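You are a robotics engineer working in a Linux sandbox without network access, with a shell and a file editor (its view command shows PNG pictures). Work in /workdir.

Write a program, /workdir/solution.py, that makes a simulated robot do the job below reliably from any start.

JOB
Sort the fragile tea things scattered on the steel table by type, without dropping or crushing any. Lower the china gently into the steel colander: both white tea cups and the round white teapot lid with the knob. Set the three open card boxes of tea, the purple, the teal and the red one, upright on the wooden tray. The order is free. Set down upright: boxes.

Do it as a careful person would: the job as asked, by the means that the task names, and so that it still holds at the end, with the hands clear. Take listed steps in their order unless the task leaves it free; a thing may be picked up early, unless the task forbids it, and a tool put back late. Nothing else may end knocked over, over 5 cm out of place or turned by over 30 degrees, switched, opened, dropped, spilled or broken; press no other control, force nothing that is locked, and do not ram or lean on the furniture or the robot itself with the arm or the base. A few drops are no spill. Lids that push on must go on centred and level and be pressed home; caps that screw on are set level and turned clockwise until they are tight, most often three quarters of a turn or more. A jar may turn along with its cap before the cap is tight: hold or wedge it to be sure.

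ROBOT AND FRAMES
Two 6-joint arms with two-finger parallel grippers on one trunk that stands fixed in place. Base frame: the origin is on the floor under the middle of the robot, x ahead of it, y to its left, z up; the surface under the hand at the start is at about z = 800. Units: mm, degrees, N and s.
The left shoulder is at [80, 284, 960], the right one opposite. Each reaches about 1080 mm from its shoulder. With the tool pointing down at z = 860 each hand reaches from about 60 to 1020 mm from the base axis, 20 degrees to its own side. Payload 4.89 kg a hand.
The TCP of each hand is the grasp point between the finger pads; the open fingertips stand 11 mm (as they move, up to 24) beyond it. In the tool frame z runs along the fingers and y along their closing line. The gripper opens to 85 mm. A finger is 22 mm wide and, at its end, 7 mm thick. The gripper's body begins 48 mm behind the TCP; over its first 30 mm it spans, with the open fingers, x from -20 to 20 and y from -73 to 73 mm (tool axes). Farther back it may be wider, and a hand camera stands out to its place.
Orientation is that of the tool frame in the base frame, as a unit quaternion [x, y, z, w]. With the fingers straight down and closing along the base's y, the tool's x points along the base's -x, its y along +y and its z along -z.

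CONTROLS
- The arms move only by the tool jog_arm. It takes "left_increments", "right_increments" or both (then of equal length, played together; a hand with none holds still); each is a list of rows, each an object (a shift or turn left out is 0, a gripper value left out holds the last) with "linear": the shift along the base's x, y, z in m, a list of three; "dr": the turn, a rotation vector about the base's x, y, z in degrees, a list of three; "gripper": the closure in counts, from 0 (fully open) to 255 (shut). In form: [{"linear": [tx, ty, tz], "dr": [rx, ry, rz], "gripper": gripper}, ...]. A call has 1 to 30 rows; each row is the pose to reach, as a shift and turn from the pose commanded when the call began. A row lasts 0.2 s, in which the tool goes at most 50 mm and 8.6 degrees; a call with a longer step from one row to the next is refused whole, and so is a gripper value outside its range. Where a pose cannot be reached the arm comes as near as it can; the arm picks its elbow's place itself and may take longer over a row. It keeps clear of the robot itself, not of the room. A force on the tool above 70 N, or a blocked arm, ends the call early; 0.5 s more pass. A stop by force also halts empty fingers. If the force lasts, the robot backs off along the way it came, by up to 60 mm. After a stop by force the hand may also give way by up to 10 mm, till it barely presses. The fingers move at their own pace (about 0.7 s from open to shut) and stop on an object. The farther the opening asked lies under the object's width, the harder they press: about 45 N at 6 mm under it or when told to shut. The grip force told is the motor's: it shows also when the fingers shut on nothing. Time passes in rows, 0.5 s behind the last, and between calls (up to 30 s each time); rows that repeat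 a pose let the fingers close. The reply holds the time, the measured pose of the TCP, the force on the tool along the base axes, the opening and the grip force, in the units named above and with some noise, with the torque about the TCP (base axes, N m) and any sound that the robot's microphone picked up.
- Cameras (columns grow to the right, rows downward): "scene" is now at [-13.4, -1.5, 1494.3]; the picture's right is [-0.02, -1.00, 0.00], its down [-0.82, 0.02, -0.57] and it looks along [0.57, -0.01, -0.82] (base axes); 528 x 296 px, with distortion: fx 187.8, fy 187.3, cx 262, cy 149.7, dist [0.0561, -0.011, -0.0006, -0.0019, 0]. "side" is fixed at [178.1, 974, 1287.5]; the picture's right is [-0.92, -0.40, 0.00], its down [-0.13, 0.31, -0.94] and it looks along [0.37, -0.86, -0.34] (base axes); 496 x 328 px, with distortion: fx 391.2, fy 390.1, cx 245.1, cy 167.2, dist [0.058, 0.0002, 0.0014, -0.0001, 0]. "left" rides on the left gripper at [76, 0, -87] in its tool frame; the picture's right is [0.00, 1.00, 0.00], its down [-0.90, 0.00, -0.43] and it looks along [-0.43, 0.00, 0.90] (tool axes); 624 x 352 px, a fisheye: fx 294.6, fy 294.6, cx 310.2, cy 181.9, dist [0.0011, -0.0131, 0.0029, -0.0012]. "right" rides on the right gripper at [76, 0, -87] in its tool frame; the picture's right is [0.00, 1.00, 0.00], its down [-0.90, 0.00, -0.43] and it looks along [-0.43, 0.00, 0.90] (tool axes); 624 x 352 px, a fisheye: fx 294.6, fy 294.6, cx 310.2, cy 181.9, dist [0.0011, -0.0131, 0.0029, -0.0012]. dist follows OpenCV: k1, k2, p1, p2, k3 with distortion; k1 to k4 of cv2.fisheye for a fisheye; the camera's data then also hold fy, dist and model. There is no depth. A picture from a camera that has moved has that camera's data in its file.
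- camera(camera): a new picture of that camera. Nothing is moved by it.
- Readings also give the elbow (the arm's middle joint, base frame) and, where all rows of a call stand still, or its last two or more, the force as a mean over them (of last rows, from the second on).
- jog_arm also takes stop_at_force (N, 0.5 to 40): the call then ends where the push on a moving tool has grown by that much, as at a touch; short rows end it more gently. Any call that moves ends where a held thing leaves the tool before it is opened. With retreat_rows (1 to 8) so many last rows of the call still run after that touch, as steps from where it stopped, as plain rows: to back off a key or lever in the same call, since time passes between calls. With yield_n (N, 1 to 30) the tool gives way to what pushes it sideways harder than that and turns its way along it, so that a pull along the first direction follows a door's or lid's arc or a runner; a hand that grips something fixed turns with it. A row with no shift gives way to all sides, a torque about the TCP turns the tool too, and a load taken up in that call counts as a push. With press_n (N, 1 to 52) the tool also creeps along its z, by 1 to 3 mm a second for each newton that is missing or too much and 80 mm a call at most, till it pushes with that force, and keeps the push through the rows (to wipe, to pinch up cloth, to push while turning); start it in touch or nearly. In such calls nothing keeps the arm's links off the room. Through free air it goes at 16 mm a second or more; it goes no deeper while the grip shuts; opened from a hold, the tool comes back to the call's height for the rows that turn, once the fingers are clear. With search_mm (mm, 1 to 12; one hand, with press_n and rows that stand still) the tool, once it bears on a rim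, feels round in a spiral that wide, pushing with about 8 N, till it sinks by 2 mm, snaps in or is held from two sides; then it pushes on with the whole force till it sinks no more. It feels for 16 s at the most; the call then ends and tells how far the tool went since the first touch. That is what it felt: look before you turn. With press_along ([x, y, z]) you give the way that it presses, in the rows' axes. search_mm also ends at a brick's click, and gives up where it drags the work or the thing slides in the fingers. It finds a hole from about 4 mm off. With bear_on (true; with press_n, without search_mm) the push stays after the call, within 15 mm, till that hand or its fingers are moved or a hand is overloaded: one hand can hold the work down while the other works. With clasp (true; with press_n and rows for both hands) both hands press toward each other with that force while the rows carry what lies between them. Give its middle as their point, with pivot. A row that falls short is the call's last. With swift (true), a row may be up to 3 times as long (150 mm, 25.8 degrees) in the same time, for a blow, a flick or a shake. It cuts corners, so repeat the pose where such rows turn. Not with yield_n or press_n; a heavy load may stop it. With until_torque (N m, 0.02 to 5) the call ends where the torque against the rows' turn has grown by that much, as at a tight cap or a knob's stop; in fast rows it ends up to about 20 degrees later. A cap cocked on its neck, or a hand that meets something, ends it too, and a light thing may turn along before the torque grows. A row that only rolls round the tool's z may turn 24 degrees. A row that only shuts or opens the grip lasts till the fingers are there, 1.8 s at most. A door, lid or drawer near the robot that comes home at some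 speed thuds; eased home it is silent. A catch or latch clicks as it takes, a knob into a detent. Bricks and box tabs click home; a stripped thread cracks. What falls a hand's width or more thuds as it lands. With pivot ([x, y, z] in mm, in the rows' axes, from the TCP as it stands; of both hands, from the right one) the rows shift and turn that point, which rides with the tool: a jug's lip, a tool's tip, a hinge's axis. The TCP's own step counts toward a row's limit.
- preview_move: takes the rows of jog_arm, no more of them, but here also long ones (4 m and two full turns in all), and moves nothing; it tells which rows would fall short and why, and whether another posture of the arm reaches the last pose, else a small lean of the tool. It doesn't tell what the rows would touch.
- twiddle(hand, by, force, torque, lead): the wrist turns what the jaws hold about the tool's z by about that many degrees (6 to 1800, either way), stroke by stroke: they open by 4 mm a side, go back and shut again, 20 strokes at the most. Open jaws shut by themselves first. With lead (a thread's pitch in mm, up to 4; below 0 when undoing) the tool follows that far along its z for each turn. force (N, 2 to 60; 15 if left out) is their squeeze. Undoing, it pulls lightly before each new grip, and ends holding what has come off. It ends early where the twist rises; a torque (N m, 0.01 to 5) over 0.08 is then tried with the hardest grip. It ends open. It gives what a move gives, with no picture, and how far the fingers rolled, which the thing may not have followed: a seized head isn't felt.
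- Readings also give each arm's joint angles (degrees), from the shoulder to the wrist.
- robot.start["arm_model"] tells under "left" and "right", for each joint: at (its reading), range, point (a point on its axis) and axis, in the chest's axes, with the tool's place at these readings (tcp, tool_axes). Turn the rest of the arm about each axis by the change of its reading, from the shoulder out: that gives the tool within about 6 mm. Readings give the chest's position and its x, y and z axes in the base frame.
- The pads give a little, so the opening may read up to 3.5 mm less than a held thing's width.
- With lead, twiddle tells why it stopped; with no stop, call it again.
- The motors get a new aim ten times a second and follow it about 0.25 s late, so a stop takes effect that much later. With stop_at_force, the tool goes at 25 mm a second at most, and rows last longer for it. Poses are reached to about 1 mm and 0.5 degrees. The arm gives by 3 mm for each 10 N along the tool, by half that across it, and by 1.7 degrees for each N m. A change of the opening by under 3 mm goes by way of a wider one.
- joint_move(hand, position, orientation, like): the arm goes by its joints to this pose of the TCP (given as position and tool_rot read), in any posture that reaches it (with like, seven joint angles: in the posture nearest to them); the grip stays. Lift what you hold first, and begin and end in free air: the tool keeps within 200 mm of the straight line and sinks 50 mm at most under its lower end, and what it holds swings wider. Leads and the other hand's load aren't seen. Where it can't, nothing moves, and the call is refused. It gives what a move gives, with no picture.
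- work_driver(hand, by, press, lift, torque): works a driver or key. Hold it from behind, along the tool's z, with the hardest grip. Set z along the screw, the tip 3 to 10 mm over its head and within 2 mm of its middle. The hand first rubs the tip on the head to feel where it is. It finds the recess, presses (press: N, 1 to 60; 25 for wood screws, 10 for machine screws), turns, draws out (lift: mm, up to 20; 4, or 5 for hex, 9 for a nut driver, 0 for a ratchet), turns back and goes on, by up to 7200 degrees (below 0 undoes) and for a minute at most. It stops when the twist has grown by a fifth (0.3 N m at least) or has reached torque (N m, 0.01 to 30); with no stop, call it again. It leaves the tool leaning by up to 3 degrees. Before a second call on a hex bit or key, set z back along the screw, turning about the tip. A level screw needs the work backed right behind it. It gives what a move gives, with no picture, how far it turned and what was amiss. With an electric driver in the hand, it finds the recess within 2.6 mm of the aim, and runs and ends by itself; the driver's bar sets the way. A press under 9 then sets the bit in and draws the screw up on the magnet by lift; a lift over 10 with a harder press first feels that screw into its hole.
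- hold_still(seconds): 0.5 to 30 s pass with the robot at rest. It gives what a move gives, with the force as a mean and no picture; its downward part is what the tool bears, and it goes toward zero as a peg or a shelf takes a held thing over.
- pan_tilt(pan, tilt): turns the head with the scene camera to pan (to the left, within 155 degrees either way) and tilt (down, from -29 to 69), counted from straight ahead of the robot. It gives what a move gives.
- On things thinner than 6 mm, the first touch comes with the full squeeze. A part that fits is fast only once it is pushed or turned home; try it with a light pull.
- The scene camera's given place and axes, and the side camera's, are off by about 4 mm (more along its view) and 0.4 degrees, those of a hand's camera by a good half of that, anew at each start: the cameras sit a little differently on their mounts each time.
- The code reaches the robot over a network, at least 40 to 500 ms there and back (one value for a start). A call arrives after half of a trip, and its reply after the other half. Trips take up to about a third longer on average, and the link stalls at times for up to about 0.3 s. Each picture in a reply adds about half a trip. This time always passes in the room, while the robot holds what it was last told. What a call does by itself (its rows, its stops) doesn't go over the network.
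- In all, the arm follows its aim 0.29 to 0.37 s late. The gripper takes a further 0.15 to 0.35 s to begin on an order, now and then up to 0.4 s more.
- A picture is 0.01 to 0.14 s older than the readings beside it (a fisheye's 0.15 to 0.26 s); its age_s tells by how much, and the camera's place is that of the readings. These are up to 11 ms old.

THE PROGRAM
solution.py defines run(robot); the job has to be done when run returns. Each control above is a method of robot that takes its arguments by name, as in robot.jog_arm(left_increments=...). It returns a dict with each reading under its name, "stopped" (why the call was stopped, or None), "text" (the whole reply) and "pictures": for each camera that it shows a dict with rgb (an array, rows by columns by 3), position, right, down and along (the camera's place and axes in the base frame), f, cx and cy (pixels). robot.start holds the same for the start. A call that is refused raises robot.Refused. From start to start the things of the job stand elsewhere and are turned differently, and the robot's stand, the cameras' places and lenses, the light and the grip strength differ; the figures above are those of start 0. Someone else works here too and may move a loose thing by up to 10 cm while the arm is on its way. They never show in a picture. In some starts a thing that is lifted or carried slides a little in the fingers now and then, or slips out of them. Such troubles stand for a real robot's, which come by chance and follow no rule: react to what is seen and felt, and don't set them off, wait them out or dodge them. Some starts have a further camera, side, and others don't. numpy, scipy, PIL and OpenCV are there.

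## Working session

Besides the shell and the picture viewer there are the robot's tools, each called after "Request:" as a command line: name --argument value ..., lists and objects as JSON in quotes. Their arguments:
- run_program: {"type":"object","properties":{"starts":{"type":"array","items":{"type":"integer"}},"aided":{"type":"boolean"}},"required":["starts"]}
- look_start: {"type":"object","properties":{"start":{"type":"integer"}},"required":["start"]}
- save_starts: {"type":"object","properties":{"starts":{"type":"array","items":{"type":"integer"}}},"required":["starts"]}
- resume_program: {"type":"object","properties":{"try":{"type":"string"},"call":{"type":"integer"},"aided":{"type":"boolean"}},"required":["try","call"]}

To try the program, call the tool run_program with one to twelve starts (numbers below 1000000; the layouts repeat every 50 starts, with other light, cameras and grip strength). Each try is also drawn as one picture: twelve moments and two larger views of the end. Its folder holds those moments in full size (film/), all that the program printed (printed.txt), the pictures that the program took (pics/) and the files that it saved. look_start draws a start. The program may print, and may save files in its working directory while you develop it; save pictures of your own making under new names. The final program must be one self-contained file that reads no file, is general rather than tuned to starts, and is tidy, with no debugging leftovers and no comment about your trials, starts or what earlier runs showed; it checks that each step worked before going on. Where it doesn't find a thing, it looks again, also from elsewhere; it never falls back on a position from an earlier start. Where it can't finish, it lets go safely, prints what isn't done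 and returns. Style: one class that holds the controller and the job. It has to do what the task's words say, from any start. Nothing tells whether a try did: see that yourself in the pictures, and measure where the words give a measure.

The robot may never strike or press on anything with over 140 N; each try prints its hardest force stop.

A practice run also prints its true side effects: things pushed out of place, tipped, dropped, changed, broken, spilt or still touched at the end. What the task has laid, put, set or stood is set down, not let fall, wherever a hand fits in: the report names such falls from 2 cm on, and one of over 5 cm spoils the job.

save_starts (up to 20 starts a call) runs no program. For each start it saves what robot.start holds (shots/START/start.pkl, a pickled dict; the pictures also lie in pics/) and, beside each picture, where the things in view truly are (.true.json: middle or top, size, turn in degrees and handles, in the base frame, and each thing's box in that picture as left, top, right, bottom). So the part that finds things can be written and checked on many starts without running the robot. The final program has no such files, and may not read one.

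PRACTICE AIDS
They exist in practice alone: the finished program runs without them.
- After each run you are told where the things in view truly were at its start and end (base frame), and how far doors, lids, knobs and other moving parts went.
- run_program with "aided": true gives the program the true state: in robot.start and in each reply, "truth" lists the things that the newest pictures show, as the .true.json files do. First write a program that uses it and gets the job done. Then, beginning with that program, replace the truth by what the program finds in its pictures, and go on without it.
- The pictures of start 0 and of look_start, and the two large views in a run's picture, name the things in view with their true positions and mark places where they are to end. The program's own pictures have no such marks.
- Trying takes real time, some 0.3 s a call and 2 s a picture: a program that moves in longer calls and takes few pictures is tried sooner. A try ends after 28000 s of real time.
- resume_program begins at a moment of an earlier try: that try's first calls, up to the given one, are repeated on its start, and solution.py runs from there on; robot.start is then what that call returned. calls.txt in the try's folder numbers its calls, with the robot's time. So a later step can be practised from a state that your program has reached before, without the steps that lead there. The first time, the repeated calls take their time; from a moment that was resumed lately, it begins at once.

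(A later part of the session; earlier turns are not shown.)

```bash
cd /workdir && ls dev runs && wc dev/main.py && cat dev/main.py | head -420
```

```text
dev:
aided1.py
base.py
brief.py
build.py
cam.py
core.py
data.py
fuse.py
main.py
mont.py
offline.py
plantest.py
rectview.py
slides.py
spy.py
summ.py
t_bowl.py
t_cal.py
t_close.py
t_col.py
t_col2.py
t_survey.py
t_tray.py
t_tray2.py
vis0.py
vision_truth.py

runs:
002_start0
003_start0
004_start0
005_start0
005_start1
005_start2
007_start1
008_start10
008_start16
008_start17
008_start18
008_start2
008_start3
008_start4
008_start5
009_start56
009_start57
009_start58
009_start59
010_start61
010_start62
010_start63
010_start64
010_start65
010_start69
  753  4568 39274 dev/main.py
"""Sorts the tea things: the china goes into the colander, the tea boxes onto the tray.

Things are found by matching their outlines in the hand cameras' pictures, and set down by touch.
A hand's pose is (x, y, z, yaw, lean) in mm and degrees. At yaw 0 the fingers close along y and
the camera is on the robot's side; a positive lean swings the fingertips toward the camera's side.
"""
from types import SimpleNamespace

import cv2
import numpy as np
from scipy.spatial.transform import Rotation

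TABLE = 800.0
TRAY_FLOOR = TABLE + 9
BOWL_FLOOR = TABLE + 22
BOWL_RIM = TABLE + 125
CLEAR = TABLE + 200  # a hand at this height passes over everything in the work area
WORK_AREA = np.array([(300, -620), (1090, 720)])

# Half length, half width and height of each kind of thing.
SIZE = {
    "box": (70, 33, 78),
    "cup": (37.5, 37.5, 69),
    "lid": (43, 43, 40),
    "tray": (230, 155, 62),
    "colander": (150, 118, 125),
}
# Steps of the search for each kind's outline, in mm and in degrees.
SEARCH = {"box": (2, 4), "cup": (2, 180), "lid": (2, 180), "tray": (4, 2), "colander": (3, 6)}
FAIR_MATCH = 0.22
BOX_HUES = {"purple box": (270, 32), "teal box": (182, 30), "red box": (0, 15)}
WANTED = {"purple box": 1, "teal box": 1, "red box": 1, "lid": 1, "cup": 2}

# Hand, opening on approach, width where it is gripped and how far under that width to close.
GRIP = {
    "box": ("right", 84, 65.3, 3.7),
    "cup": ("left", 85, 74.2, 4.0),
    "lid": ("left", 42, 19.2, 4.0),
}
# Where each kind belongs, the floor there, and how far above that floor it may come to rest.
HOME = {
    "box": ("tray", TRAY_FLOOR, 15),
    "cup": ("colander", BOWL_FLOOR + 10, 15),
    "lid": ("colander", BOWL_FLOOR, 12),
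}
PARK = {"left": (470, 540, 1130, 0, 0), "right": (470, -480, 1130, 0, 0)}
# Pairs of poses (left, right) from which the hand cameras cover the table.
SURVEY = (
    ((500, 440, 1180, 0, 12), (480, 0, 1180, 0, 12)),
    ((780, 520, 1150, 0, 0), (760, -170, 1150, 0, 0)),
    ((760, 200, 1150, 0, 0), (700, -340, 1180, 0, 0)),
    ((520, 190, 1180, 0, 12), (520, -330, 1200, 0, 12)),
)
SURVEY_SHIFTS = ((0, 0, 0), (-50, 70, 20), (30, -60, -30))
ROUNDS = 16


class TeaSorter:
    def __init__(self, robot):
        self.robot = robot
        self.state = robot.start
        self.arm = {hand: self.arm_geometry(hand) for hand in PARK}
        self.pose = {hand: np.zeros(5) for hand in PARK}
        self.aim = {}
        for hand in PARK:
            self.adopt_measured_pose(hand)
        self.things = []
        self.held = None
        self.grasp = None
        self.failed_grasps = []
        self.blocked_spots = []
        self.troubled_spots = []

    # ------------------------------------------------------------------ geometry

    @staticmethod
    def wrap(angle, period=360):
        return (angle + period / 2) % period - period / 2

    @staticmethod
    def heading(angle):
        return np.array([np.cos(np.radians(angle)), np.sin(np.radians(angle))])

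    @staticmethod
    def tool_axes(pose):
        """The tool's x, y and z axes in the base frame, as columns."""
        (cy, cl), (sy, sl) = np.cos(np.radians(pose[3:5])), np.sin(np.radians(pose[3:5]))
        return np.array([[-cy * cl, -sy, -cy * sl], [-sy * cl, cy, -sy * sl], [sl, 0, -cl]])

    @staticmethod
    def fingertip(gap):
        """How far the fingertips stand beyond the TCP at this opening."""
        return float(np.interp(gap, (0, 20, 42, 65, 75, 85), (24, 23.5, 22, 18, 15.5, 11)))

    @staticmethod
    def at_height(pose, z):
        return np.array([pose[0], pose[1], z, pose[3], pose[4]])

    def points_of(self, thing, local):
        """Points given along, across and above a thing's foot, in the base frame."""
        axes = np.array([(*self.heading(thing.yaw), 0), (*self.heading(thing.yaw + 90), 0), (0, 0, 1)])
        return np.array(local) @ axes + (*thing.xy, thing.base)

    def silhouette(self, thing):
        """Points whose hull encloses a box, a cup or the lid."""
        if thing.kind == "box":
            return self.points_of(thing, [(a * length, b * width, z) for a in np.linspace(-1, 1, 5) for b in (-1, 1)
                                          for length, width, z in ((73, 34, 0), (73, 34, 60), (68, 29, 78))])
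        rings = ((31, 0), (40, 70)) if thing.kind == "cup" else ((46, 0), (46, 10))
        return self.points_of(thing, [(*(r * self.heading(a)), z) for a in range(0, 360, 20) for r, z in rings])

    def arm_geometry(self, hand):
        model = self.robot.start["arm_model"][hand]
        point = np.array(model["point"]) + self.state["chest position"]
        tcp = np.array(model["tcp"]) + self.state["chest position"]
        axis = np.array(model["axis"])

        def across(a, b, direction):
            return np.linalg.norm(np.cross(a - b, direction))

        return SimpleNamespace(
            shoulder=np.array([point[0][0], point[0][1], point[1][2]]),
            length=across(point[3], point[1], axis[1]) + across(point[4], point[3], axis[1]),
            offset=(point[5] - point[0]) @ axis[1],
            wrist=across(point[6], point[5], axis[6]),
            tool=across(tcp, point[5], axis[5]),
            roll_limit=model["range"][6][1],
        )

    def arm_slack(self, hand, pose):
        """What is left of the arm's length (mm) and of the last joint's range (degrees)."""
        arm, axes = self.arm[hand], self.tool_axes(pose)
        centre = pose[:3] - arm.tool * axes[:, 2] - arm.shoulder
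        radius = max(np.hypot(*centre[:2]), abs(arm.offset) + 1)
        plane = np.degrees(np.arctan2(centre[1], centre[0]) - np.arcsin(arm.offset / radius))
        side = np.append(self.heading(plane + 90), 0)
        link = np.cross(axes[:, 2], side)
        link /= np.linalg.norm(link)
        stretch = np.linalg.norm(centre - arm.wrist * link - arm.offset * side)
        roll = np.degrees(np.arctan2(-link @ axes[:, 1], -link @ axes[:, 0]))
        roll = pose[3] - plane + self.wrap(roll - pose[3] + plane)
        return arm.length - 10 - stretch, arm.roll_limit - 7 - abs(roll)

    def reaches(self, hand, *poses):
        return all(min(self.arm_slack(hand, pose)) >= 0 for pose in poses)

    def within_reach(self, hand, pose):
        """The pose, drawn toward the shoulder as far as the arm's length demands."""
        pose = np.array(pose, float)
        inward = self.arm[hand].shoulder[:2] - pose[:2]
        inward /= np.linalg.norm(inward)
        for _ in range(4):
            pose[:2] -= inward * min(self.arm_slack(hand, pose)[0] + 2, 0)
        return pose

    def gripper_points(self, pose, gap):
        """Points on the outside of the fingers, their linkage and the camera."""
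        half, tip = gap / 2, self.fingertip(gap)
        finger = ((11, half, tip), (11, half + 8, tip), (11, half + 15, tip - 8), (11, half + 15, tip - 38),
                  (14, half + 35, tip - 46), (20, 75, -72), (20, 75, -90))
        points = [(sx * x, sy * y, z) for x, y, z in finger for sx in (-1, 0, 1) for sy in (-1, 1)]
        points += [(x, y, z) for x, z in ((92, -79), (103, -100), (65, -92), (-56, -78)) for y in (-18, 18)]
        return pose[:3] + np.array(points) @ self.tool_axes(pose).T

    def outside(self, thing, points):
        """Distance of points from a thing's outline, seen from above; negative within it."""
        offset = np.atleast_2d(points)[:, :2] - thing.xy
        along, across = abs(offset @ self.heading(thing.yaw)), abs(offset @ self.heading(thing.yaw + 90))
        length, width, _ = SIZE[thing.kind]
        if thing.kind in ("box", "tray"):
            return np.maximum(along - length, across - width)
        round_part = np.hypot(along, across) - width
        if thing.kind == "colander":
            return np.minimum(round_part, np.maximum(along - length, across - 38))
        return round_part

    def clearance(self, points, things):
        gaps = [np.maximum(self.outside(t, points), points[:, 2] - t.base - SIZE[t.kind][2]).min() for t in things]
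        return min(gaps, default=np.inf)

    def bowl_clearance(self, points):
        """Least distance of points inside or above the colander from its wall and rim."""
        radius = np.linalg.norm(points[:, :2] - self.one("colander").xy, axis=1)
        wall = np.interp(points[:, 2] - TABLE, (22, 47, 75, 105), (56, 81, 99, 108))
        return np.maximum(wall - radius, points[:, 2] - BOWL_RIM).min()

    # ------------------------------------------------------------------ motion

    def adopt_measured_pose(self, hand):
        position = np.array(self.state[hand + "_position"], float)
        turn = Rotation.from_quat(self.state[hand + "_tool_rot"])
        axes, old_yaw = turn.as_matrix(), self.pose[hand][3]
        yaw = old_yaw + self.wrap(np.degrees(np.arctan2(-axes[0, 1], axes[1, 1])) - old_yaw)
        self.pose[hand] = np.array([*position, yaw, np.degrees(np.arctan2(axes[2, 0], -axes[2, 2]))])
        self.aim[hand] = position, turn

    @staticmethod
    def counts(gap):
        return int(np.clip(round(3 * (85.2 - gap)), 0, 255))

    def rows_for(self, hand, path, gap):
        position, turn = self.aim[hand]
        rows = [{"linear": ((pose[:3] - position) / 1000).tolist(),
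                 "dr": (Rotation.from_matrix(self.tool_axes(pose)) * turn.inv()).as_rotvec(degrees=True).tolist()}
                for pose in path]
        if gap is not None:
            rows[0]["gripper"] = self.counts(gap)
        return rows

    def note_progress(self, hand, path):
        """Records how far along its path a hand has come. Tells whether it is at the end."""
        measured, pose = np.array(self.state[hand + "_position"]), path[-1]
        if self.state["stopped"]:
            corners = np.vstack([self.pose[hand], path])
            line = np.linspace(corners[:-1], corners[1:], 20).reshape(-1, 5)
            pose = line[np.linalg.norm(line[:, :3] - measured, axis=1).argmin()]
        self.pose[hand] = pose.copy()
        self.aim[hand] = pose[:3].copy(), Rotation.from_matrix(self.tool_axes(pose))
        if np.linalg.norm(measured - pose[:3]) > 9:
            self.adopt_measured_pose(hand)
            return False
        return not self.state["stopped"]

    def play(self, paths, gap=None, **options):
        """Runs the hands along their lists of poses. Tells whether they got to the end."""
        for first in range(0, len(next(iter(paths.values()))), 30):
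            parts = {hand: np.array(path[first:first + 30]) for hand, path in paths.items()}
            rows = {hand + "_increments": self.rows_for(hand, part, gap) for hand, part in parts.items()}
            self.state = self.robot.jog_arm(**rows, **options)
            if not all([self.note_progress(hand, part) for hand, part in parts.items()]):
                return False
        return True

    def glide(self, goals, gap=None, step=38):
        """Smooth move of one or both hands through free air."""
        ways = {hand: np.array(goal, float) - self.pose[hand] for hand, goal in goals.items()}
        rows = max(max(np.linalg.norm(way[:3]) / step, np.hypot(*way[3:]) / 7.5) for way in ways.values())
        share = np.linspace(0, 1, int(1.5 * rows) + 3)[1:]
        share = np.append(share * share * (3 - 2 * share), 1)
        paths = {hand: [self.within_reach(hand, self.pose[hand] + s * way) for s in share]
                 for hand, way in ways.items()}
        if not self.play(paths, gap):
            raise RuntimeError(self.state["stopped"] or "the arm fell short")

    def descend(self, hand, goal, force, gap=None, slow_for=0):
        """Moves over the goal and straight down to it, ending at a touch. True if nothing was touched."""
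        over = self.at_height(goal, self.pose[hand][2])
        way = over - self.pose[hand]
        sideways = np.linspace(self.pose[hand], over, int(max(np.hypot(*way[:2]) / 8, np.hypot(*way[3:]) / 3)) + 2)
        slow_from = min(goal[2] + slow_for, over[2])
        heights = [*np.arange(over[2], slow_from, -8), *np.arange(slow_from, goal[2], -2), goal[2]]
        path = [self.within_reach(hand, pose) for pose in (*sideways[1:], *(self.at_height(goal, z) for z in heights))]
        # Counting the rows from the measured position takes the arm's small error out of this move.
        self.aim[hand] = np.array(self.state[hand + "_position"], float), self.aim[hand][1]
        return self.play({hand: path}, gap, stop_at_force=force)

    def set_gap(self, hand, gap):
        self.state = self.robot.jog_arm(**{hand + "_increments": [{"gripper": self.counts(gap)}]})

    def rise(self, hand, z=CLEAR, step=38):
        if self.pose[hand][2] < z - 3:
            self.glide({hand: self.at_height(self.pose[hand], z)}, step=step)

    def travel(self, hand, goal, gap=None):
        self.rise(hand)
        self.glide({hand: goal}, gap)

    def park(self, hand):
        if np.linalg.norm(self.pose[hand][:3] - PARK[hand][:3]) > 30:
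            self.travel(hand, PARK[hand])

    # ------------------------------------------------------------------ vision

    @staticmethod
    def project(view, points):
        """The pixels of a fisheye picture at which points of the base frame appear."""
        local = (points - view.position) @ view.axes
        radius = np.hypot(local[..., 0], local[..., 1]) + 1e-9
        angle = np.arctan2(radius, local[..., 2])
        scale = angle * np.polyval([*view.dist[::-1], 1], angle ** 2) / radius
        return (view.centre + view.focal * local[..., :2] * scale[..., None]).astype(np.float32)

    def look(self, hand):
        """A picture from a hand's camera, with a mask of what the fingers and their load leave in sight."""
        picture = self.robot.camera(camera=hand)["pictures"][hand]
        view = SimpleNamespace(
            rgb=np.asarray(picture["rgb"], np.float32),
            position=np.array(picture["position"]),
            axes=np.column_stack([picture["right"], picture["down"], picture["along"]]),
            focal=np.array([picture["f"], picture["fy"]]),
            centre=np.array([picture["cx"], picture["cy"]]),
            dist=list(picture["dist"]),
        )
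        view.mask = np.zeros(view.rgb.shape[:2], np.uint8)
        cv2.circle(view.mask, (round(picture["cx"]), round(picture["cy"])), round(1.04 * picture["f"]), 1, -1)
        gap = self.state[hand + "_finger_gap"]
        half, tip = gap / 2, self.fingertip(gap)
        links = ((12, (half - 1, half + 16), (tip + 1, tip - 50)), (20, (half - 8, half + 36), (tip - 44, tip - 90)))
        blocks = [[(x, side * y, z) for x in (-width, width) for y in np.linspace(*ys, 3) for z in np.linspace(*zs, 3)]
                  for width, ys, zs in links for side in (-1, 1)]
        if self.held is not None:
            blocks.append((self.silhouette(self.held) - self.grasp.pose[:3]) @ self.tool_axes(self.grasp.pose))
        for block in blocks:
            pixels = self.project(view, self.pose[hand][:3] + np.array(block) @ self.tool_axes(self.pose[hand]).T)
            cv2.fillConvexPoly(view.mask, cv2.convexHull(pixels.round().astype(np.int32)), 0)
        return view

    @staticmethod
    def wood_only(view):
        """The view with nothing left in its picture but what has the colour of wood."""
        hue, saturation, _ = cv2.split(cv2.cvtColor(cv2.GaussianBlur(view.rgb, (0, 0), 1), cv2.COLOR_RGB2HSV))
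        wood = (abs(hue - 30) < 15) & (saturation > 0.3)
        return SimpleNamespace(**{**vars(view), "rgb": np.dstack([np.float32(50) * wood] * 3)})

    def edge_field(self, views, xs, ys, z):
        """Directions of the edges on a level plane (as doubled angles), summed over the views, and their weight.

        Edges that truly lie at this height fall together in all views; the others and the glare do not.
        """
        plane = np.dstack([*np.meshgrid(xs, ys), np.full((len(ys), len(xs)), z)])
        field, total = np.zeros((len(ys), len(xs), 2), np.float32), np.zeros((len(ys), len(xs)), np.float32)
        for view in views:
            pixels, rays = self.project(view, plane), plane - view.position
            image = cv2.remap(view.rgb, pixels, None, cv2.INTER_LINEAR, borderMode=cv2.BORDER_REPLICATE)
            seen = cv2.erode(cv2.remap(view.mask, pixels, None, cv2.INTER_NEAREST), np.ones((5, 5)))
            steepness = rays[..., 2] ** 2 / (rays ** 2).sum(-1)
            weight = seen * steepness ** 2 if len(views) > 1 else seen
            detail = cv2.GaussianBlur(image, (0, 0), 0.7) - cv2.GaussianBlur(image, (0, 0), 3)
            gx, gy = cv2.Sobel(detail, -1, 1, 0) / 8, cv2.Sobel(detail, -1, 0, 1) / 8
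            tensor = np.dstack([part.mean(-1) for part in (gx * gx - gy * gy, 2 * gx * gy, gx * gx + gy * gy)])
            tensor = cv2.GaussianBlur(tensor, (0, 0), 1)
            energy = tensor[..., 2] + cv2.GaussianBlur(tensor[..., 2], (0, 0), 3) + 0.5
            field += tensor[..., :2] * (weight / energy)[..., None]
            total += weight
        return field, total

    @staticmethod
    def outline(kind, squash=1):
        """Points on a kind's upper edges, a millimetre apart: x, y, height and the direction of the normal."""
        def line(start, end, z):
            way = np.subtract(end, start)
            points = np.linspace(start, end, int(np.hypot(*way)))
            return np.column_stack([points, np.tile((z, np.arctan2(way[0], -way[1])), (len(points), 1))])

        def ring(radius, z):
            angles = np.arange(0, 2 * np.pi, 1 / radius)
            cos, sin = np.cos(angles), np.sin(angles)
            return np.column_stack([radius * cos, squash * radius * sin, z + 0 * angles, np.arctan2(sin, squash * cos)])

        if kind == "cup":
            return ring(37.5, 68)
        if kind == "lid":
            return ring(43.5, 5)
        parts = [ring(119, 123)] if kind == "colander" else []
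        for s in (-1, 1):
            if kind == "box":  # its short ends count twice
                parts += [line((-61, 26.5 * s), (61, 26.5 * s), 76)] + 2 * [line((65 * s, -22), (65 * s, 22), 76)]
            elif kind == "tray":
                parts += [line((-220, 155 * s), (220, 155 * s), 35), line((230 * s, -90), (230 * s, 90), 62)]
            else:
                parts += [line((147 * s, -22), (147 * s, 22), 123)]
                parts += [line((120 * s, y), (142 * s, y), 123) for y in (-30, 30)]
        return np.vstack(parts)

    def agreement(self, fields, outline, yaw, scale, margin):
        """For each position, how well the edges that are in sight run along the turned outline."""
        pixels = outline[:, :2] @ np.array([self.heading(yaw), self.heading(yaw + 90)]) / scale + margin
        angle = 2 * (outline[:, 3] + np.radians(yaw))
        values = np.column_stack([np.cos(angle), np.sin(angle), np.ones(len(angle))]) / len(angle)
        along, in_sight = 0, 0.15
        for z, (field, total) in fields.items():
            kernel = np.zeros((2 * margin + 1, 2 * margin + 1, 3), np.float32)
            for corner in ((0, 0), (0, 1), (1, 0), (1, 1)):
                cell = pixels.astype(int) + corner
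                share = (1 - abs(pixels - cell)).prod(1) * (outline[:, 2] == z)
                np.add.at(kernel, (cell[:, 1], cell[:, 0]), values * share[:, None])
            along += cv2.matchTemplate(field, kernel[..., :2].copy(), cv2.TM_CCORR)
            in_sight += cv2.matchTemplate(total, kernel[..., 2].copy(), cv2.TM_CCORR)
        return along / in_sight

    def match(self, views, kind, base, area, count=1, yaw=None):
        """The best matches of a kind's outline within an area; a finer search if its turn is roughly known."""
        scale, step = SEARCH[kind]
        yaws = np.arange(0, 180, step)
        if yaw is not None:
            scale, yaws = scale / 2, yaw + step / 2 * np.arange(-(60 // step), 60 // step + 1)
        outline = self.outline(kind)
        shapes = [(outline, turn) for turn in yaws]
        if kind == "cup" and base > TABLE:  # it may lean on the colander's wall
            shapes += [(self.outline(kind, squash), turn) for squash in (0.9, 0.8) for turn in range(0, 180, 30)]
        if kind == "tray":
            views = [self.wood_only(view) for view in views]
        margin = int(np.hypot(*outline[:, :2].T).max() / scale) + 3
        xs, ys = (np.arange(low - margin * scale, high + margin * scale, scale) for low, high in np.transpose(area))
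        fields = {z: self.edge_field(views, xs, ys, base + z) for z in set(outline[:, 2])}
        scores = np.array([self.agreement(fields, *shape, scale, margin) for shape in shapes])
        best, found = scores.max(0), []
        for _ in range(count):
            _, score, _, (column, row) = cv2.minMaxLoc(best)
            found.append(SimpleNamespace(kind=kind, name=kind, base=base, score=score,
                                         xy=np.array([xs[column + margin], ys[row + margin]], float),
                                         yaw=float(shapes[scores[:, row, column].argmax()][1])))
            cv2.circle(best, (column, row), int(50 / scale), -1, -1)
        return found

    def box_name(self, views, box):
        """Which of the tea boxes this is, by the colour of its walls; None if it is none of them."""
        samples = [np.zeros((1, 3), np.float32)]
        for turn, distance, half in ((0, 70, 22), (90, 33, 55), (180, 70, 22), (270, 33, 55)):
            wall = SimpleNamespace(xy=box.xy, base=box.base, yaw=box.yaw + turn)
            points = self.points_of(wall, [(distance, s, z) for s in range(-half, half + 1, 11) for z in (40, 50, 60)])
            for view in views:
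                ray = view.position - points.mean(0)
                if ray[:2] @ self.heading(wall.yaw) > 0.15 * np.linalg.norm(ray):
                    pixels = self.project(view, points[None])
                    seen = cv2.remap(view.mask, pixels, None, cv2.INTER_NEAREST) > 0
                    samples.append(cv2.remap(view.rgb, pixels, None, cv2.INTER_LINEAR)[seen])
        hue, saturation, value = cv2.cvtColor(np.vstack(samples)[None], cv2.COLOR_RGB2HSV)[0].T
        share, name = max((np.mean((saturation > 0.25) & (value > 20) & (abs(self.wrap(hue - middle)) < spread)), name)
                          for name, (middle, spread) in BOX_HUES.items())
```

```bash
cd /workdir && sed -n 420,900p dev/main.py
```

```text
                          for name, (middle, spread) in BOX_HUES.items())
        return name if share > 0.08 else None

    def candidates(self, views, kind):
        """Possible things of a kind, on the table and in the container where they belong."""
        home, floor, _ = HOME[kind]
        container = self.one(home)
        near = container.xy + np.outer((-1, 1), (220, 220) if home == "tray" else (70, 70))
        found = [thing for thing in self.match(views, kind, TABLE, WORK_AREA, 7)
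                 if self.outside(container, thing.xy)[0] > -10 and self.outside(self.one("colander"), thing.xy)[0] > -10]
        found += [thing for thing in self.match(views, kind, floor, near, 4)
                  if self.outside(container, thing.xy)[0] < -30]
        if kind == "box":
            for box in found:
                box.name = self.box_name(views, box)
        return [thing for thing in found if thing.name and thing.score > FAIR_MATCH]

    def overlap(self, one, other):
        """Whether two matches are too close together to be two things."""
        if one.base > TABLE and one.kind != other.kind:
            return False
        return min(self.outside(a, b.xy)[0] - SIZE[b.kind][1] for a, b in ((one, other), (other, one))) < -20

    def survey(self, shift):
        """Looks the whole table over with both hands and notes where everything is."""
        for hand in PARK:
            self.rise(hand)
        views = []
        for poses in SURVEY:
            self.glide({hand: np.add(pose, (*shift, 0, 0)) for hand, pose in zip(PARK, poses)}, gap=85)
            views += [self.look(hand) for hand in PARK]
        for kind in ("tray", "colander"):
            container, = self.match(views, kind, TABLE, WORK_AREA)
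            if container.score < FAIR_MATCH:
                raise RuntimeError(f"the {kind} was not found")
            if self.all_of(kind):
                self.relocate(self.one(kind), container)
            else:
                self.things.append(container)
        # Pieces in the colander hide one another, so those known to be there count as seen.
        found = self.contents("colander") + [thing for kind in GRIP for thing in self.candidates(views, kind)]
        containers, kept = [self.one("tray"), self.one("colander")], []
        for thing in sorted(found, key=lambda candidate: -candidate.score):
            missing = sum(other.name == thing.name for other in kept) < WANTED[thing.name]
            if missing and not any(self.overlap(thing, other) for other in kept):
                kept.append(thing)
        self.things = containers + kept

    def relocate(self, thing, match):
        """Takes over a thing's new position; what stands in it goes along."""
        for rider in self.contents(thing.kind):
            rider.xy = rider.xy + match.xy - thing.xy
        thing.xy, thing.yaw, thing.score = match.xy, match.yaw, match.score

    def refind(self, thing, view):
        """Measures a thing anew in a close picture. Tells how far it is from where it was expected."""
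        reach = 50 if thing.kind in GRIP else 125
        match, = self.match([view], thing.kind, thing.base, (thing.xy - reach, thing.xy + reach), yaw=thing.yaw)
        if match.score < (FAIR_MATCH if thing.kind in GRIP else FAIR_MATCH - 0.04):
            raise RuntimeError(f"the {thing.name} is not seen where it was expected")
        distance = np.linalg.norm(match.xy - thing.xy)
        self.relocate(thing, match)
        return distance

    # ------------------------------------------------------------------ planning

    def all_of(self, kind):
        return [thing for thing in self.things if thing.kind == kind]

    def one(self, kind):
        return self.all_of(kind)[0]

    def contents(self, home):
        return [thing for thing in self.things if thing.base > TABLE and HOME[thing.kind][0] == home]

    def grasp_pose(self, thing, yaw, lean, shift=0):
        """Pose of the hand round a box's middle, a cup's rim or the lid's knob."""
        if thing.kind == "lid":
            height, in_tool = 33.5, (-0.1 * lean, 0, self.fingertip(19) - 9 + 0.06 * abs(lean))
        elif thing.kind == "cup":
            height, in_tool = 69, (0, 0, -12)
        else:
            height, in_tool = 60, (0, 0, 0)
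        pose = np.array([*(thing.xy + shift * self.heading(yaw)), thing.base + height, yaw, lean])
        pose[:3] -= self.tool_axes(pose) @ in_tool
        return pose

    def grasps(self, thing, leans):
        """The reachable grasps of a thing, each with a rating of how free and simple it is."""
        hand, wide = GRIP[thing.kind][:2]
        others = [other for other in self.things if other is not thing]
        if thing.kind == "box":
            choices = [(self.wrap(thing.yaw, 180) + turn, shift, gap)
                       for turn in (-180, 0, 180) for shift in (0, -12, 12, -24, 24) for gap in (wide, wide - 6)]
        else:
            choices = [(yaw, 0, wide) for yaw in range(-210, 181, 10)]
        for lean in leans:
            for yaw, shift, gap in choices:
                pose = self.grasp_pose(thing, yaw, lean, shift)
                if not self.reaches(hand, pose, self.at_height(pose, pose[2] + 70)):
                    continue
                room = self.clearance(self.gripper_points(pose, gap), others)
                failures = sum(np.linalg.norm((pose - failed.pose) / (15, 15, 30, 25, 12)) < 1 and gap == failed.gap
                               for failed in self.failed_grasps)
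                rating = (min(room, 10) + 0.1 * min(room, 30) - 0.2 * abs(shift) - 0.6 * (wide - gap) - 0.12 * abs(lean)
                          - 0.008 * abs(yaw - self.pose[hand][3]) - 6 * failures)
                yield SimpleNamespace(pose=pose, gap=gap, shift=shift, room=room, rating=rating)

    def blocked(self, xy):
        return sum(np.linalg.norm(xy - spot) < 25 for spot in self.blocked_spots)

    def bowl_spot(self, kind):
        """The piece as it is to stand in the colander: the lid to one side, the cups along the other."""
        bowl = self.one("colander")
        outward = np.degrees(np.arctan2(*(bowl.xy - self.arm["left"].shoulder[:2])[::-1]))
        radius, first = (21, -90) if kind == "lid" else (46, 30)

        def rating(xy):
            spare = [np.linalg.norm(xy - piece.xy) - (80 if piece.kind == kind else 55)
                     for piece in self.contents("colander")]
            return min(spare + [0]) - 50 * self.blocked(xy)

        xy = max((bowl.xy + radius * self.heading(outward + first + turn) for turn in range(0, 360, 5)), key=rating)
        return SimpleNamespace(kind=kind, xy=xy, yaw=0, base=HOME[kind][1])

    def bowl_options(self, kind, lean):
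        """The reachable ways of standing a piece, held at this lean, on its spot in the colander."""
        spot = self.bowl_spot(kind)
        for yaw in range(-210, 181, 10):
            pose = self.grasp_pose(spot, yaw, lean)
            if self.reaches("left", pose, self.at_height(pose, CLEAR - 10)):
                points = self.gripper_points(pose, GRIP[kind][1])
                room = min(self.bowl_clearance(points), self.clearance(points, self.contents("colander")))
                yield SimpleNamespace(spot=spot, pose=pose, rating=min(room, 10) + 0.1 * min(room, 30))

    def tray_options(self, grasp):
        """The reachable ways of standing a box across the tray; free places to the right rate best."""
        tray = self.one("tray")
        with_fingers = [(a, b, 0) for a in np.linspace(-70, 70, 7) for b in (-58, 0, 58)]
        for along in range(-130, 131, 10):
            for yaw in self.wrap(tray.yaw + 90, 180) + np.array([-180, 0, 180]):
                xy = tray.xy + along * self.heading(self.wrap(tray.yaw - 90, 180) + 90)
                spot = SimpleNamespace(kind="box", xy=xy, yaw=yaw, base=TRAY_FLOOR)
                pose = self.grasp_pose(spot, yaw, grasp.pose[4], grasp.shift)
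                room = self.clearance(self.points_of(spot, with_fingers), self.contents("tray"))
                if room > 0 and self.reaches("right", pose, self.at_height(pose, CLEAR)):
                    rating = min(room, 28) - 0.02 * along - 20 * self.blocked(xy)
                    yield SimpleNamespace(spot=spot, pose=pose, rating=rating)

    def plan_grasp(self, thing):
        """The best grasp; for china, one whose lean also lets the arm reach into the colander."""
        if thing.kind == "box":
            options = list(self.grasps(thing, (0, 12, -12, 22, -22, 32, -32)))
        else:
            options = []
            for lean in (0, 10, 18, 25, 32, 40):
                places = list(self.bowl_options(thing.kind, lean))
                for grasp in self.grasps(thing, (lean,)) if places else ():
                    grasp.rating += max(p.rating - 0.008 * abs(p.pose[3] - grasp.pose[3]) for p in places)
                    options.append(grasp)
        if not options:
            raise RuntimeError(f"the {thing.name} is out of reach")
        return max(options, key=lambda grasp: grasp.rating)

    def plan_place(self):
        """The best way of setting down what is held."""
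        kind = self.held.kind
        options = list(self.tray_options(self.grasp) if kind == "box" else self.bowl_options(kind, self.grasp.pose[4]))
        if not options:
            raise RuntimeError(f"no place for the {self.held.name} is within reach")
        return max(options, key=lambda option: option.rating - 0.008 * abs(option.pose[3] - self.grasp.pose[3]))

    # ------------------------------------------------------------------ handling

    def holds(self, thing):
        hand, _, width, _ = GRIP[thing.kind]
        return self.state[hand + "_gripper_force"] > 4 and abs(self.state[hand + "_finger_gap"] - width) < 4

    def check_hold(self):
        if not self.holds(self.held):
            raise RuntimeError(f"the {self.held.name} is no longer in the fingers")

    def fail_grasp(self, grasp, reason):
        self.failed_grasps.append(grasp)
        raise RuntimeError(reason)

    def approach(self, thing):
        """Brings the open hand just above the thing, following it if it has been moved."""
        hand = GRIP[thing.kind][0]
        for _ in range(4):
            self.travel(hand, self.at_height(self.plan_grasp(thing).pose, CLEAR + 10), gap=85)
            if self.refind(thing, self.look(hand)) > 25:
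                continue
            grasp, yaw = self.plan_grasp(thing), thing.yaw
            if np.linalg.norm((grasp.pose - self.pose[hand])[[0, 1, 3, 4]]) > 15:
                self.glide({hand: self.at_height(grasp.pose, CLEAR + 10)})
            if not self.descend(hand, self.at_height(grasp.pose, thing.base + SIZE[thing.kind][2] + 45), 4, grasp.gap):
                self.fail_grasp(grasp, f"the hand met something above the {thing.name}")
            if self.refind(thing, self.look(hand)) < 15 and abs(thing.yaw - yaw) < 8:
                grasp.pose = self.grasp_pose(thing, grasp.pose[3] + thing.yaw - yaw, grasp.pose[4], grasp.shift)
                return grasp
        raise RuntimeError(f"the {thing.name} does not stay in one place")

    def pick(self, thing):
        hand, _, width, squeeze = GRIP[thing.kind]
        grasp = self.approach(thing)
        if not self.descend(hand, grasp.pose, 3):
            self.fail_grasp(grasp, f"the fingers met something on the way down to the {thing.name}")
        self.set_gap(hand, width - squeeze)
        if self.state[hand + "_gripper_force"] < 12:
            self.set_gap(hand, width - squeeze - 3)
        if not self.holds(thing):
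            self.fail_grasp(grasp, f"the fingers did not close on the {thing.name}")
        self.held, self.grasp = thing, grasp

    def carry(self, goal):
        """Takes what is held over the goal, no higher than it needs to clear all that lies along the way."""
        hand = GRIP[self.held.kind][0]
        way = np.linspace(self.pose[hand][:2], goal[:2], 30)
        tops = [other.base + SIZE[other.kind][2] for other in self.things
                if other is not self.held and self.outside(other, way).min() < SIZE[self.held.kind][0] + 35]
        self.rise(hand, max(tops + [TABLE + 70]) + 22 + self.grasp.pose[2] - self.held.base, step=22)
        self.check_hold()
        if np.linalg.norm((goal - self.pose[hand])[[0, 1, 3, 4]]) > 10:
            self.glide({hand: self.at_height(goal, self.pose[hand][2])}, step=30)
            self.check_hold()

    def lower(self, goal, leeway):
        """Lowers what is held until it touches. Tells whether that was at the goal's height."""
        hand = GRIP[self.held.kind][0]
        self.descend(hand, self.at_height(goal, goal[2] - 16), 1.5, slow_for=leeway + 22)
        self.check_hold()
        return self.pose[hand][2] < goal[2] + leeway

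    def release(self):
        """Opens the fingers and draws them up and clear."""
        hand, gap = GRIP[self.held.kind][:2]
        self.set_gap(hand, gap)
        self.held = None
        self.glide({hand: self.at_height(self.pose[hand], self.pose[hand][2] + 45)}, step=10)
        self.rise(hand, CLEAR + 20)

    def aim_at_home(self):
        """Carries what is held over its container, checks where that stands, and plans the place anew."""
        container = self.one(HOME[self.held.kind][0])
        for _ in range(3):
            viewpoint = self.plan_place().pose
            if self.held.kind == "box":
                # The box hides the tray's far rim; standing back brings the other three into the picture.
                viewpoint[:2] = container.xy - min(110 - 2 * viewpoint[4], 130) * self.heading(viewpoint[3])
            self.carry(viewpoint)
            if self.refind(container, self.look(GRIP[self.held.kind][0])) < 25:
                break
        return self.plan_place()

    def place(self):
        thing = self.held
        hand, (home, _, leeway) = GRIP[thing.kind][0], HOME[thing.kind]
        for attempt in range(3):
            option = self.aim_at_home()
            self.carry(option.pose)
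            if self.lower(option.pose, leeway + (10 * attempt if home == "colander" else 0)):
                break
            self.blocked_spots.append(option.spot.xy)
        else:
            raise RuntimeError(f"the {thing.name} does not get down to the floor of the {home}")
        self.release()
        view = self.look(hand)
        if home == "colander":
            self.refind(self.one(home), view)
        thing.xy, thing.yaw, thing.base = option.spot.xy, option.spot.yaw, option.spot.base
        self.refind(thing, view)

    def recover(self):
        """After a mishap: sets down what is still held where it came from and frees both hands."""
        if self.held is not None and self.holds(self.held):
            self.carry(self.grasp.pose)
            self.lower(self.grasp.pose, 15)
            self.release()
        self.held = None
        for hand in PARK:
            if self.pose[hand][2] < CLEAR - 3:
                self.set_gap(hand, 85)
                self.rise(hand, step=20)

    # ------------------------------------------------------------------ the job

    def undone(self):
        """The names of the things that are not known to be where they belong."""
        placed = [thing.name for thing in self.things if thing.base > TABLE]
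        return [name for name, count in WANTED.items() for _ in range(count - placed.count(name))]

    def troubles(self, thing):
        return sum(np.linalg.norm(thing.xy - spot) < 30 for spot in self.troubled_spots)

    def waiting(self):
        """The things still on the table whose turn it is: boxes, then the lid, which goes under the cups."""
        for kind in ("box", "lid", "cup"):
            things = [thing for thing in self.all_of(kind) if thing.base == TABLE and self.troubles(thing) < 5]
            if things:
                return things
        return []

    def room_for(self, thing):
        return max((min(grasp.room, 10) for grasp in self.grasps(thing, (0, 22))), default=0)

    def sort_all(self):
        while self.waiting():
            thing = max(self.waiting(), key=lambda candidate: self.room_for(candidate) - 10 * self.troubles(candidate))
            self.troubled_spots.append(thing.xy)
            self.park("left" if thing.kind == "box" else "right")
            self.pick(thing)
            self.place()
            self.troubled_spots.pop()

    def run(self):
        idle_surveys = 0
        for number in range(ROUNDS):
            try:
                self.recover()
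                self.survey(SURVEY_SHIFTS[number % len(SURVEY_SHIFTS)])
                idle_surveys = 0 if self.waiting() else idle_surveys + 1
                if not self.undone() or idle_surveys == len(SURVEY_SHIFTS):
                    break
                self.sort_all()
            except (RuntimeError, self.robot.Refused) as trouble:
                print(f"Looking again: {trouble}.")
        else:
            self.recover()
        print(f"Not done: {', '.join(self.undone())}." if self.undone() else "All the tea things are sorted.")


def run(robot):
    TeaSorter(robot).run()
```

```bash
cd /workdir && cat dev/t_col2.py dev/offline.py dev/spy.py dev/brief.py dev/slides.py dev/build.py dev/data.py
```

```text
from offline import *
T=M['TeaSorter']; orig=T.outline
C=[];S=[]
for d in sorted(glob.glob('/workdir/runs/0[01][09]_*')):
    L=runlog(d); J=job(); t=[t for e in L for t in e['truth'] if t['name']=='colander'][0]
    S.append((J,[J.view(e) for e in L[:8]],t))
    for e in L:
        if e['cam']=='left' and 'place' in e['tag']:
            J=job()
            if e['held']: J.held=NS(kind=e['held'],xy=np.array(e['pose'][:2]),yaw=0,base=e['pose'][2]-(57 if e['held']=='cup' else 48)); J.grasp=NS(pose=np.array(e['pose']))
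            C.append((J,[J.view(e)],t))
def ring(r,z):
    a=np.arange(0,2*np.pi,1/r); return np.c_[r*np.cos(a),r*np.sin(a),z+0*a,a]
for rings in eval(sys.argv[1]):
    T.outline=staticmethod(lambda kind,squash=1: np.vstack([ring(*x) for x in rings]))
    o=str(rings)
    for Q in(C,S):
        A=[]
        for J,V,t in Q:
            c=np.array(t['centre'][:2]); M['SEARCH']['colander']=(3,180) if Q is C else (6,180)
            m,=J.match(V,'colander',800,(c-20.3,c+20),yaw=0); A.append((m.score,np.linalg.norm(m.xy-c)))
        A=np.array(A); o+=f' | s{A[:,0].min():.2f}/{A[:,0].mean():.2f} rms {np.sqrt((A[:,1]**2).mean()):.1f} max {A[:,1].max():.1f}'
    print(o,flush=True)
import sys,pickle,runpy,time; sys.path.insert(0,'/workdir/dev')
from data import *
from types import SimpleNamespace as NS
M=runpy.run_path('/workdir/dev/main.py')
class Fake:
    def __init__(s): s.start=pickle.load(open('/workdir/shots/0/start.pkl','rb')); s.q=[]
    def camera(s,camera): return {'pictures':{camera:load(s.e['file'])}}
def job():
    R=Fake(); J=M['TeaSorter'](R); J.state=dict(J.state); J.glide=lambda *a,**k:None; J.rise=J.glide
    real=J.look
    def view(e):
        R.e=e; h=e['cam']; J.pose[h]=np.array(e['pose']); J.state[h+'_finger_gap']=e['gap']; return real(h)
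    J.view=view; J.look=lambda h:view(R.q.pop(0)); J.R=R
    return J
def show(J): return '; '.join(f"{t.name} {t.xy.round()} {t.yaw:.0f} b{t.base:.0f} s{t.score:.2f}" for t in J.things)
if __name__=='__main__':
    for d in sys.argv[1:]:
        L=runlog(d)
        for part in(L[:8],L[-8:]):
            J=job(); J.R.q=list(part); t0=time.time(); J.survey((0,0,0)); print(d[-7:],show(J),J.undone(),round(time.time()-t0,1))
            if part[0] is L[0]:
                t0=time.time()
                for t in J.things[2:]:
                    g=J.plan_grasp(t); J.held,J.grasp=t,g; p=J.plan_place(); print('   ',t.name,g.pose.round(),round(g.room),p.pose.round(),round(p.rating,1),J.room_for(t))
                print(time.time()-t0)


# ---------------------------------------------------------------- practice only
import json, sys, builtins
TRACE=open('trace.txt','w',buffering=1)
def tr(*a): builtins.print(*a,file=TRACE)
def print(*a):
    tr(*a); builtins.print(*a)
class Spy:
    def __init__(s,robot):
        s.r=robot; s.start=robot.start; s.Refused=robot.Refused; s.truth=robot.start.get('truth',[]); s.log=[]; s.job=None; s.last=robot.start; s.seen={}; s.n=0
    def note(s,r):
        if 'left_position' in r: s.last=r
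        if r.get('truth'): s.truth=r['truth']
        return r
    def who(s):
        f=sys._getframe(2); n=[]
        while f and len(n)<5:
            if f.f_code.co_name not in('jog','play','look','<listcomp>','<genexpr>','run','sort_all','g','<module>'): n.append(f.f_code.co_name)
            f=f.f_back
        return '<'.join(x for x in n if not x.startswith('_'))
    def jog_arm(s,**k):
        r=s.note(s.r.jog_arm(**k)); s.n+=1
        for h in('left','right'):
            if h+'_increments' in k:
                ex={a:b for a,b in r.items() if not(a.startswith(('left','right','stopped','chest','head')) or a in('text','truth','pictures','time_s'))}
                near=[(t['name'],t['centre'],t['yaw'],t['tilt']) for t in r.get('truth',[]) if t['name'] in('tea box','tea cup','teapot lid') and np.linalg.norm(np.subtract(t['centre'],r[h+'_position']))<75]
                tr(f"  #{s.n} {r['time_s']} {s.who()} {h[0]} {r[h+'_position']} F{r[h+'_force']} gap {r[h+'_finger_gap']} g {r[h+'_gripper_force']} q {r[h+'_joint angles'][3]},{r[h+'_joint angles'][6]}",(r['stopped'] or '').replace("the force on the tool changed by as much as was asked; the commanded pose now lies on the row's line, as far along as the tool got",'touch'),ex or '',near or '')
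        return r
    def camera(s,camera):
        r=s.note(s.r.camera(camera=camera)); j=s.job; h=camera; s.n+=1
        s.log.append(dict(cam=h,tag=s.who(),pos=list(map(float,r['pictures'][h]['position'])),truth=r.get('truth',[]),gap=s.last.get(h+'_finger_gap'),tcp=s.last.get(h+'_position'),rot=s.last.get(h+'_tool_rot'),held=j.held.kind if j.held else None,t=s.last['time_s'],
            pose=list(j.pose[h]) if h in j.pose else None))
        json.dump(s.log,open('log.json','w'))
        return r
    def __getattr__(s,n):
        f=getattr(s.r,n)
        def g(**k):
            s.n+=1
            return s.note(f(**k))
        return g
def run(robot):
    spy=Spy(robot); job=TeaSorter(spy); spy.job=job
    NM={'box':'tea box','cup':'tea cup','lid':'teapot lid','colander':'colander','tray':'wooden tray'}
    def err(t,pool):
        c=[x for x in pool if x['name']==NM[t.kind]]
        if not c: return ''
        x=min(c,key=lambda x:np.linalg.norm(t.xy-x['centre'][:2])); e=np.linalg.norm(t.xy-x['centre'][:2])
        return f" err {e:.0f} z {x['foot_top_z'][0]:.0f} tilt {x['tilt']}"+(' BIGERR' if e>(15 if t.kind=='tray' else 9) else '')
    def trace(name):
        f=getattr(job,name)
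        def g(*a,**k):
            r=f(*a,**k)
            if name=='lower': tr('LOWERED',job.held.name,round(job.pose[GRIP[job.held.kind][0]][2]-a[0][2],1),a[0].round(),r)
            if name=='approach': tr('GRASP',a[0].name,r.pose.round(1),'gap',r.gap,'shift',r.shift,'room',round(r.room,1))
            if name=='refind': tr('REFIND' if r<15 else 'REFIND MOVED',a[0].name,a[0].xy.round(1),round(a[0].yaw,1),'by',round(r,1),'score',round(a[0].score,2),err(a[0],spy.truth))
            if name=='survey':
                pool=[x for e in spy.log[-8:] for x in e['truth']]
                tr('SURVEY','; '.join(f"{t.name} {t.xy.round()} {t.yaw:.0f} b{t.base:.0f} s{t.score:.2f}"+err(t,pool) for t in job.things))
            return r
        setattr(job,name,g)
    for n in('lower','approach','refind','survey'): trace(n)
    job.run()
import sys,re,os
for d in sys.argv[1:]:
    T=open(d+'/trace.txt').read().splitlines()
    low=[l.split()[-8 if 0 else 0] for l in []]
    print('==',d,'lowered',[re.search(r'LOWERED \D+?(-?[\d.]+)',l).group(1) for l in T if l.startswith('LOWERED')])
    sc={}
    for l in T:
        m=re.match(r'REFIND (?:MOVED )?(?:\w+ )?(box|cup|lid|tray|colander) .*score ([\d.]+)(?:\s+err (\d+))?',l)
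        if m: sc.setdefault(m[1],[]).append((float(m[2]),int(m[3] or 0)))
    print('   ',' '.join(f'{k} s>={min(x[0] for x in v)} e<={max(x[1] for x in v)}' for k,v in sc.items()))
    for l in T:
        if l.startswith(('Looking','Not done','REFIND MOVED')) or 'BIGERR' in l: print('    !',l[:420])
import sys; sys.path.insert(0,'/workdir/dev')
from data import *
NM={'box':'tea box','cup':'tea cup','lid':'teapot lid'}
for d in sys.argv[1:]:
    out=[]
    for e in json.load(open(d+'/log.json')):
        if not e['held']: continue
        c=[t for t in e['truth'] if t['name']==NM[e['held']] and np.linalg.norm(np.subtract(t['centre'],e['tcp']))<90]
        if not c: out.append(e['held']+':?'); continue
        o=np.subtract(c[0]['centre'],e['tcp']); out.append(f"{e['held'][0]}:{np.hypot(*o[:2]):.0f},{o[2]:.0f},t{c[0]['tilt']}")
    print(d[-7:],' '.join(out))
import sys
core=open('/workdir/dev/main.py').read()
if 'spy' in sys.argv: core+=open('/workdir/dev/spy.py').read()
open('/workdir/solution.py','w').write(core)
import json, glob, os, numpy as np, sys
sys.path.insert(0,'/workdir/dev')
from cam import *
def runlog(d):
    L=json.load(open(d+'/log.json'))
    fs=sorted((f for f in glob.glob(d+'/pics/*.png') if not os.path.basename(f).startswith('000_')),key=lambda f:int(os.path.basename(f).split('_')[0]))
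    out=[]
    for e,f in zip(L,fs):
        e['file']=f; out.append(e)
    return out
```

```bash
cd /workdir/dev && time python3 t_col2.py "[[(120,121),(111,123)],[(120,122),(111,122)],[(119.5,122),(111,122)]]"; ls ../runs/010_start61 ../start0/pics
```

```text
[(120, 121), (111, 123)] | s0.29/0.37 rms 2.5 max 4.4 | s0.38/0.40 rms 3.0 max 5.8
[(120, 122), (111, 122)] | s0.29/0.36 rms 2.6 max 5.8 | s0.39/0.41 rms 3.1 max 5.8
[(119.5, 122), (111, 122)] | s0.28/0.37 rms 2.7 max 5.8 | s0.40/0.41 rms 3.1 max 5.8
../runs/010_start61:
calls.txt
film
film.png
log.json
pics
printed.txt
solution.py
trace.txt

../start0/pics:
000_left.json
000_left.png
000_right.json
000_right.png
000_scene.json
000_scene.png
000_side.json
000_side.png
real	0m13.472s
user	0m12.032s
sys	0m1.403s
```

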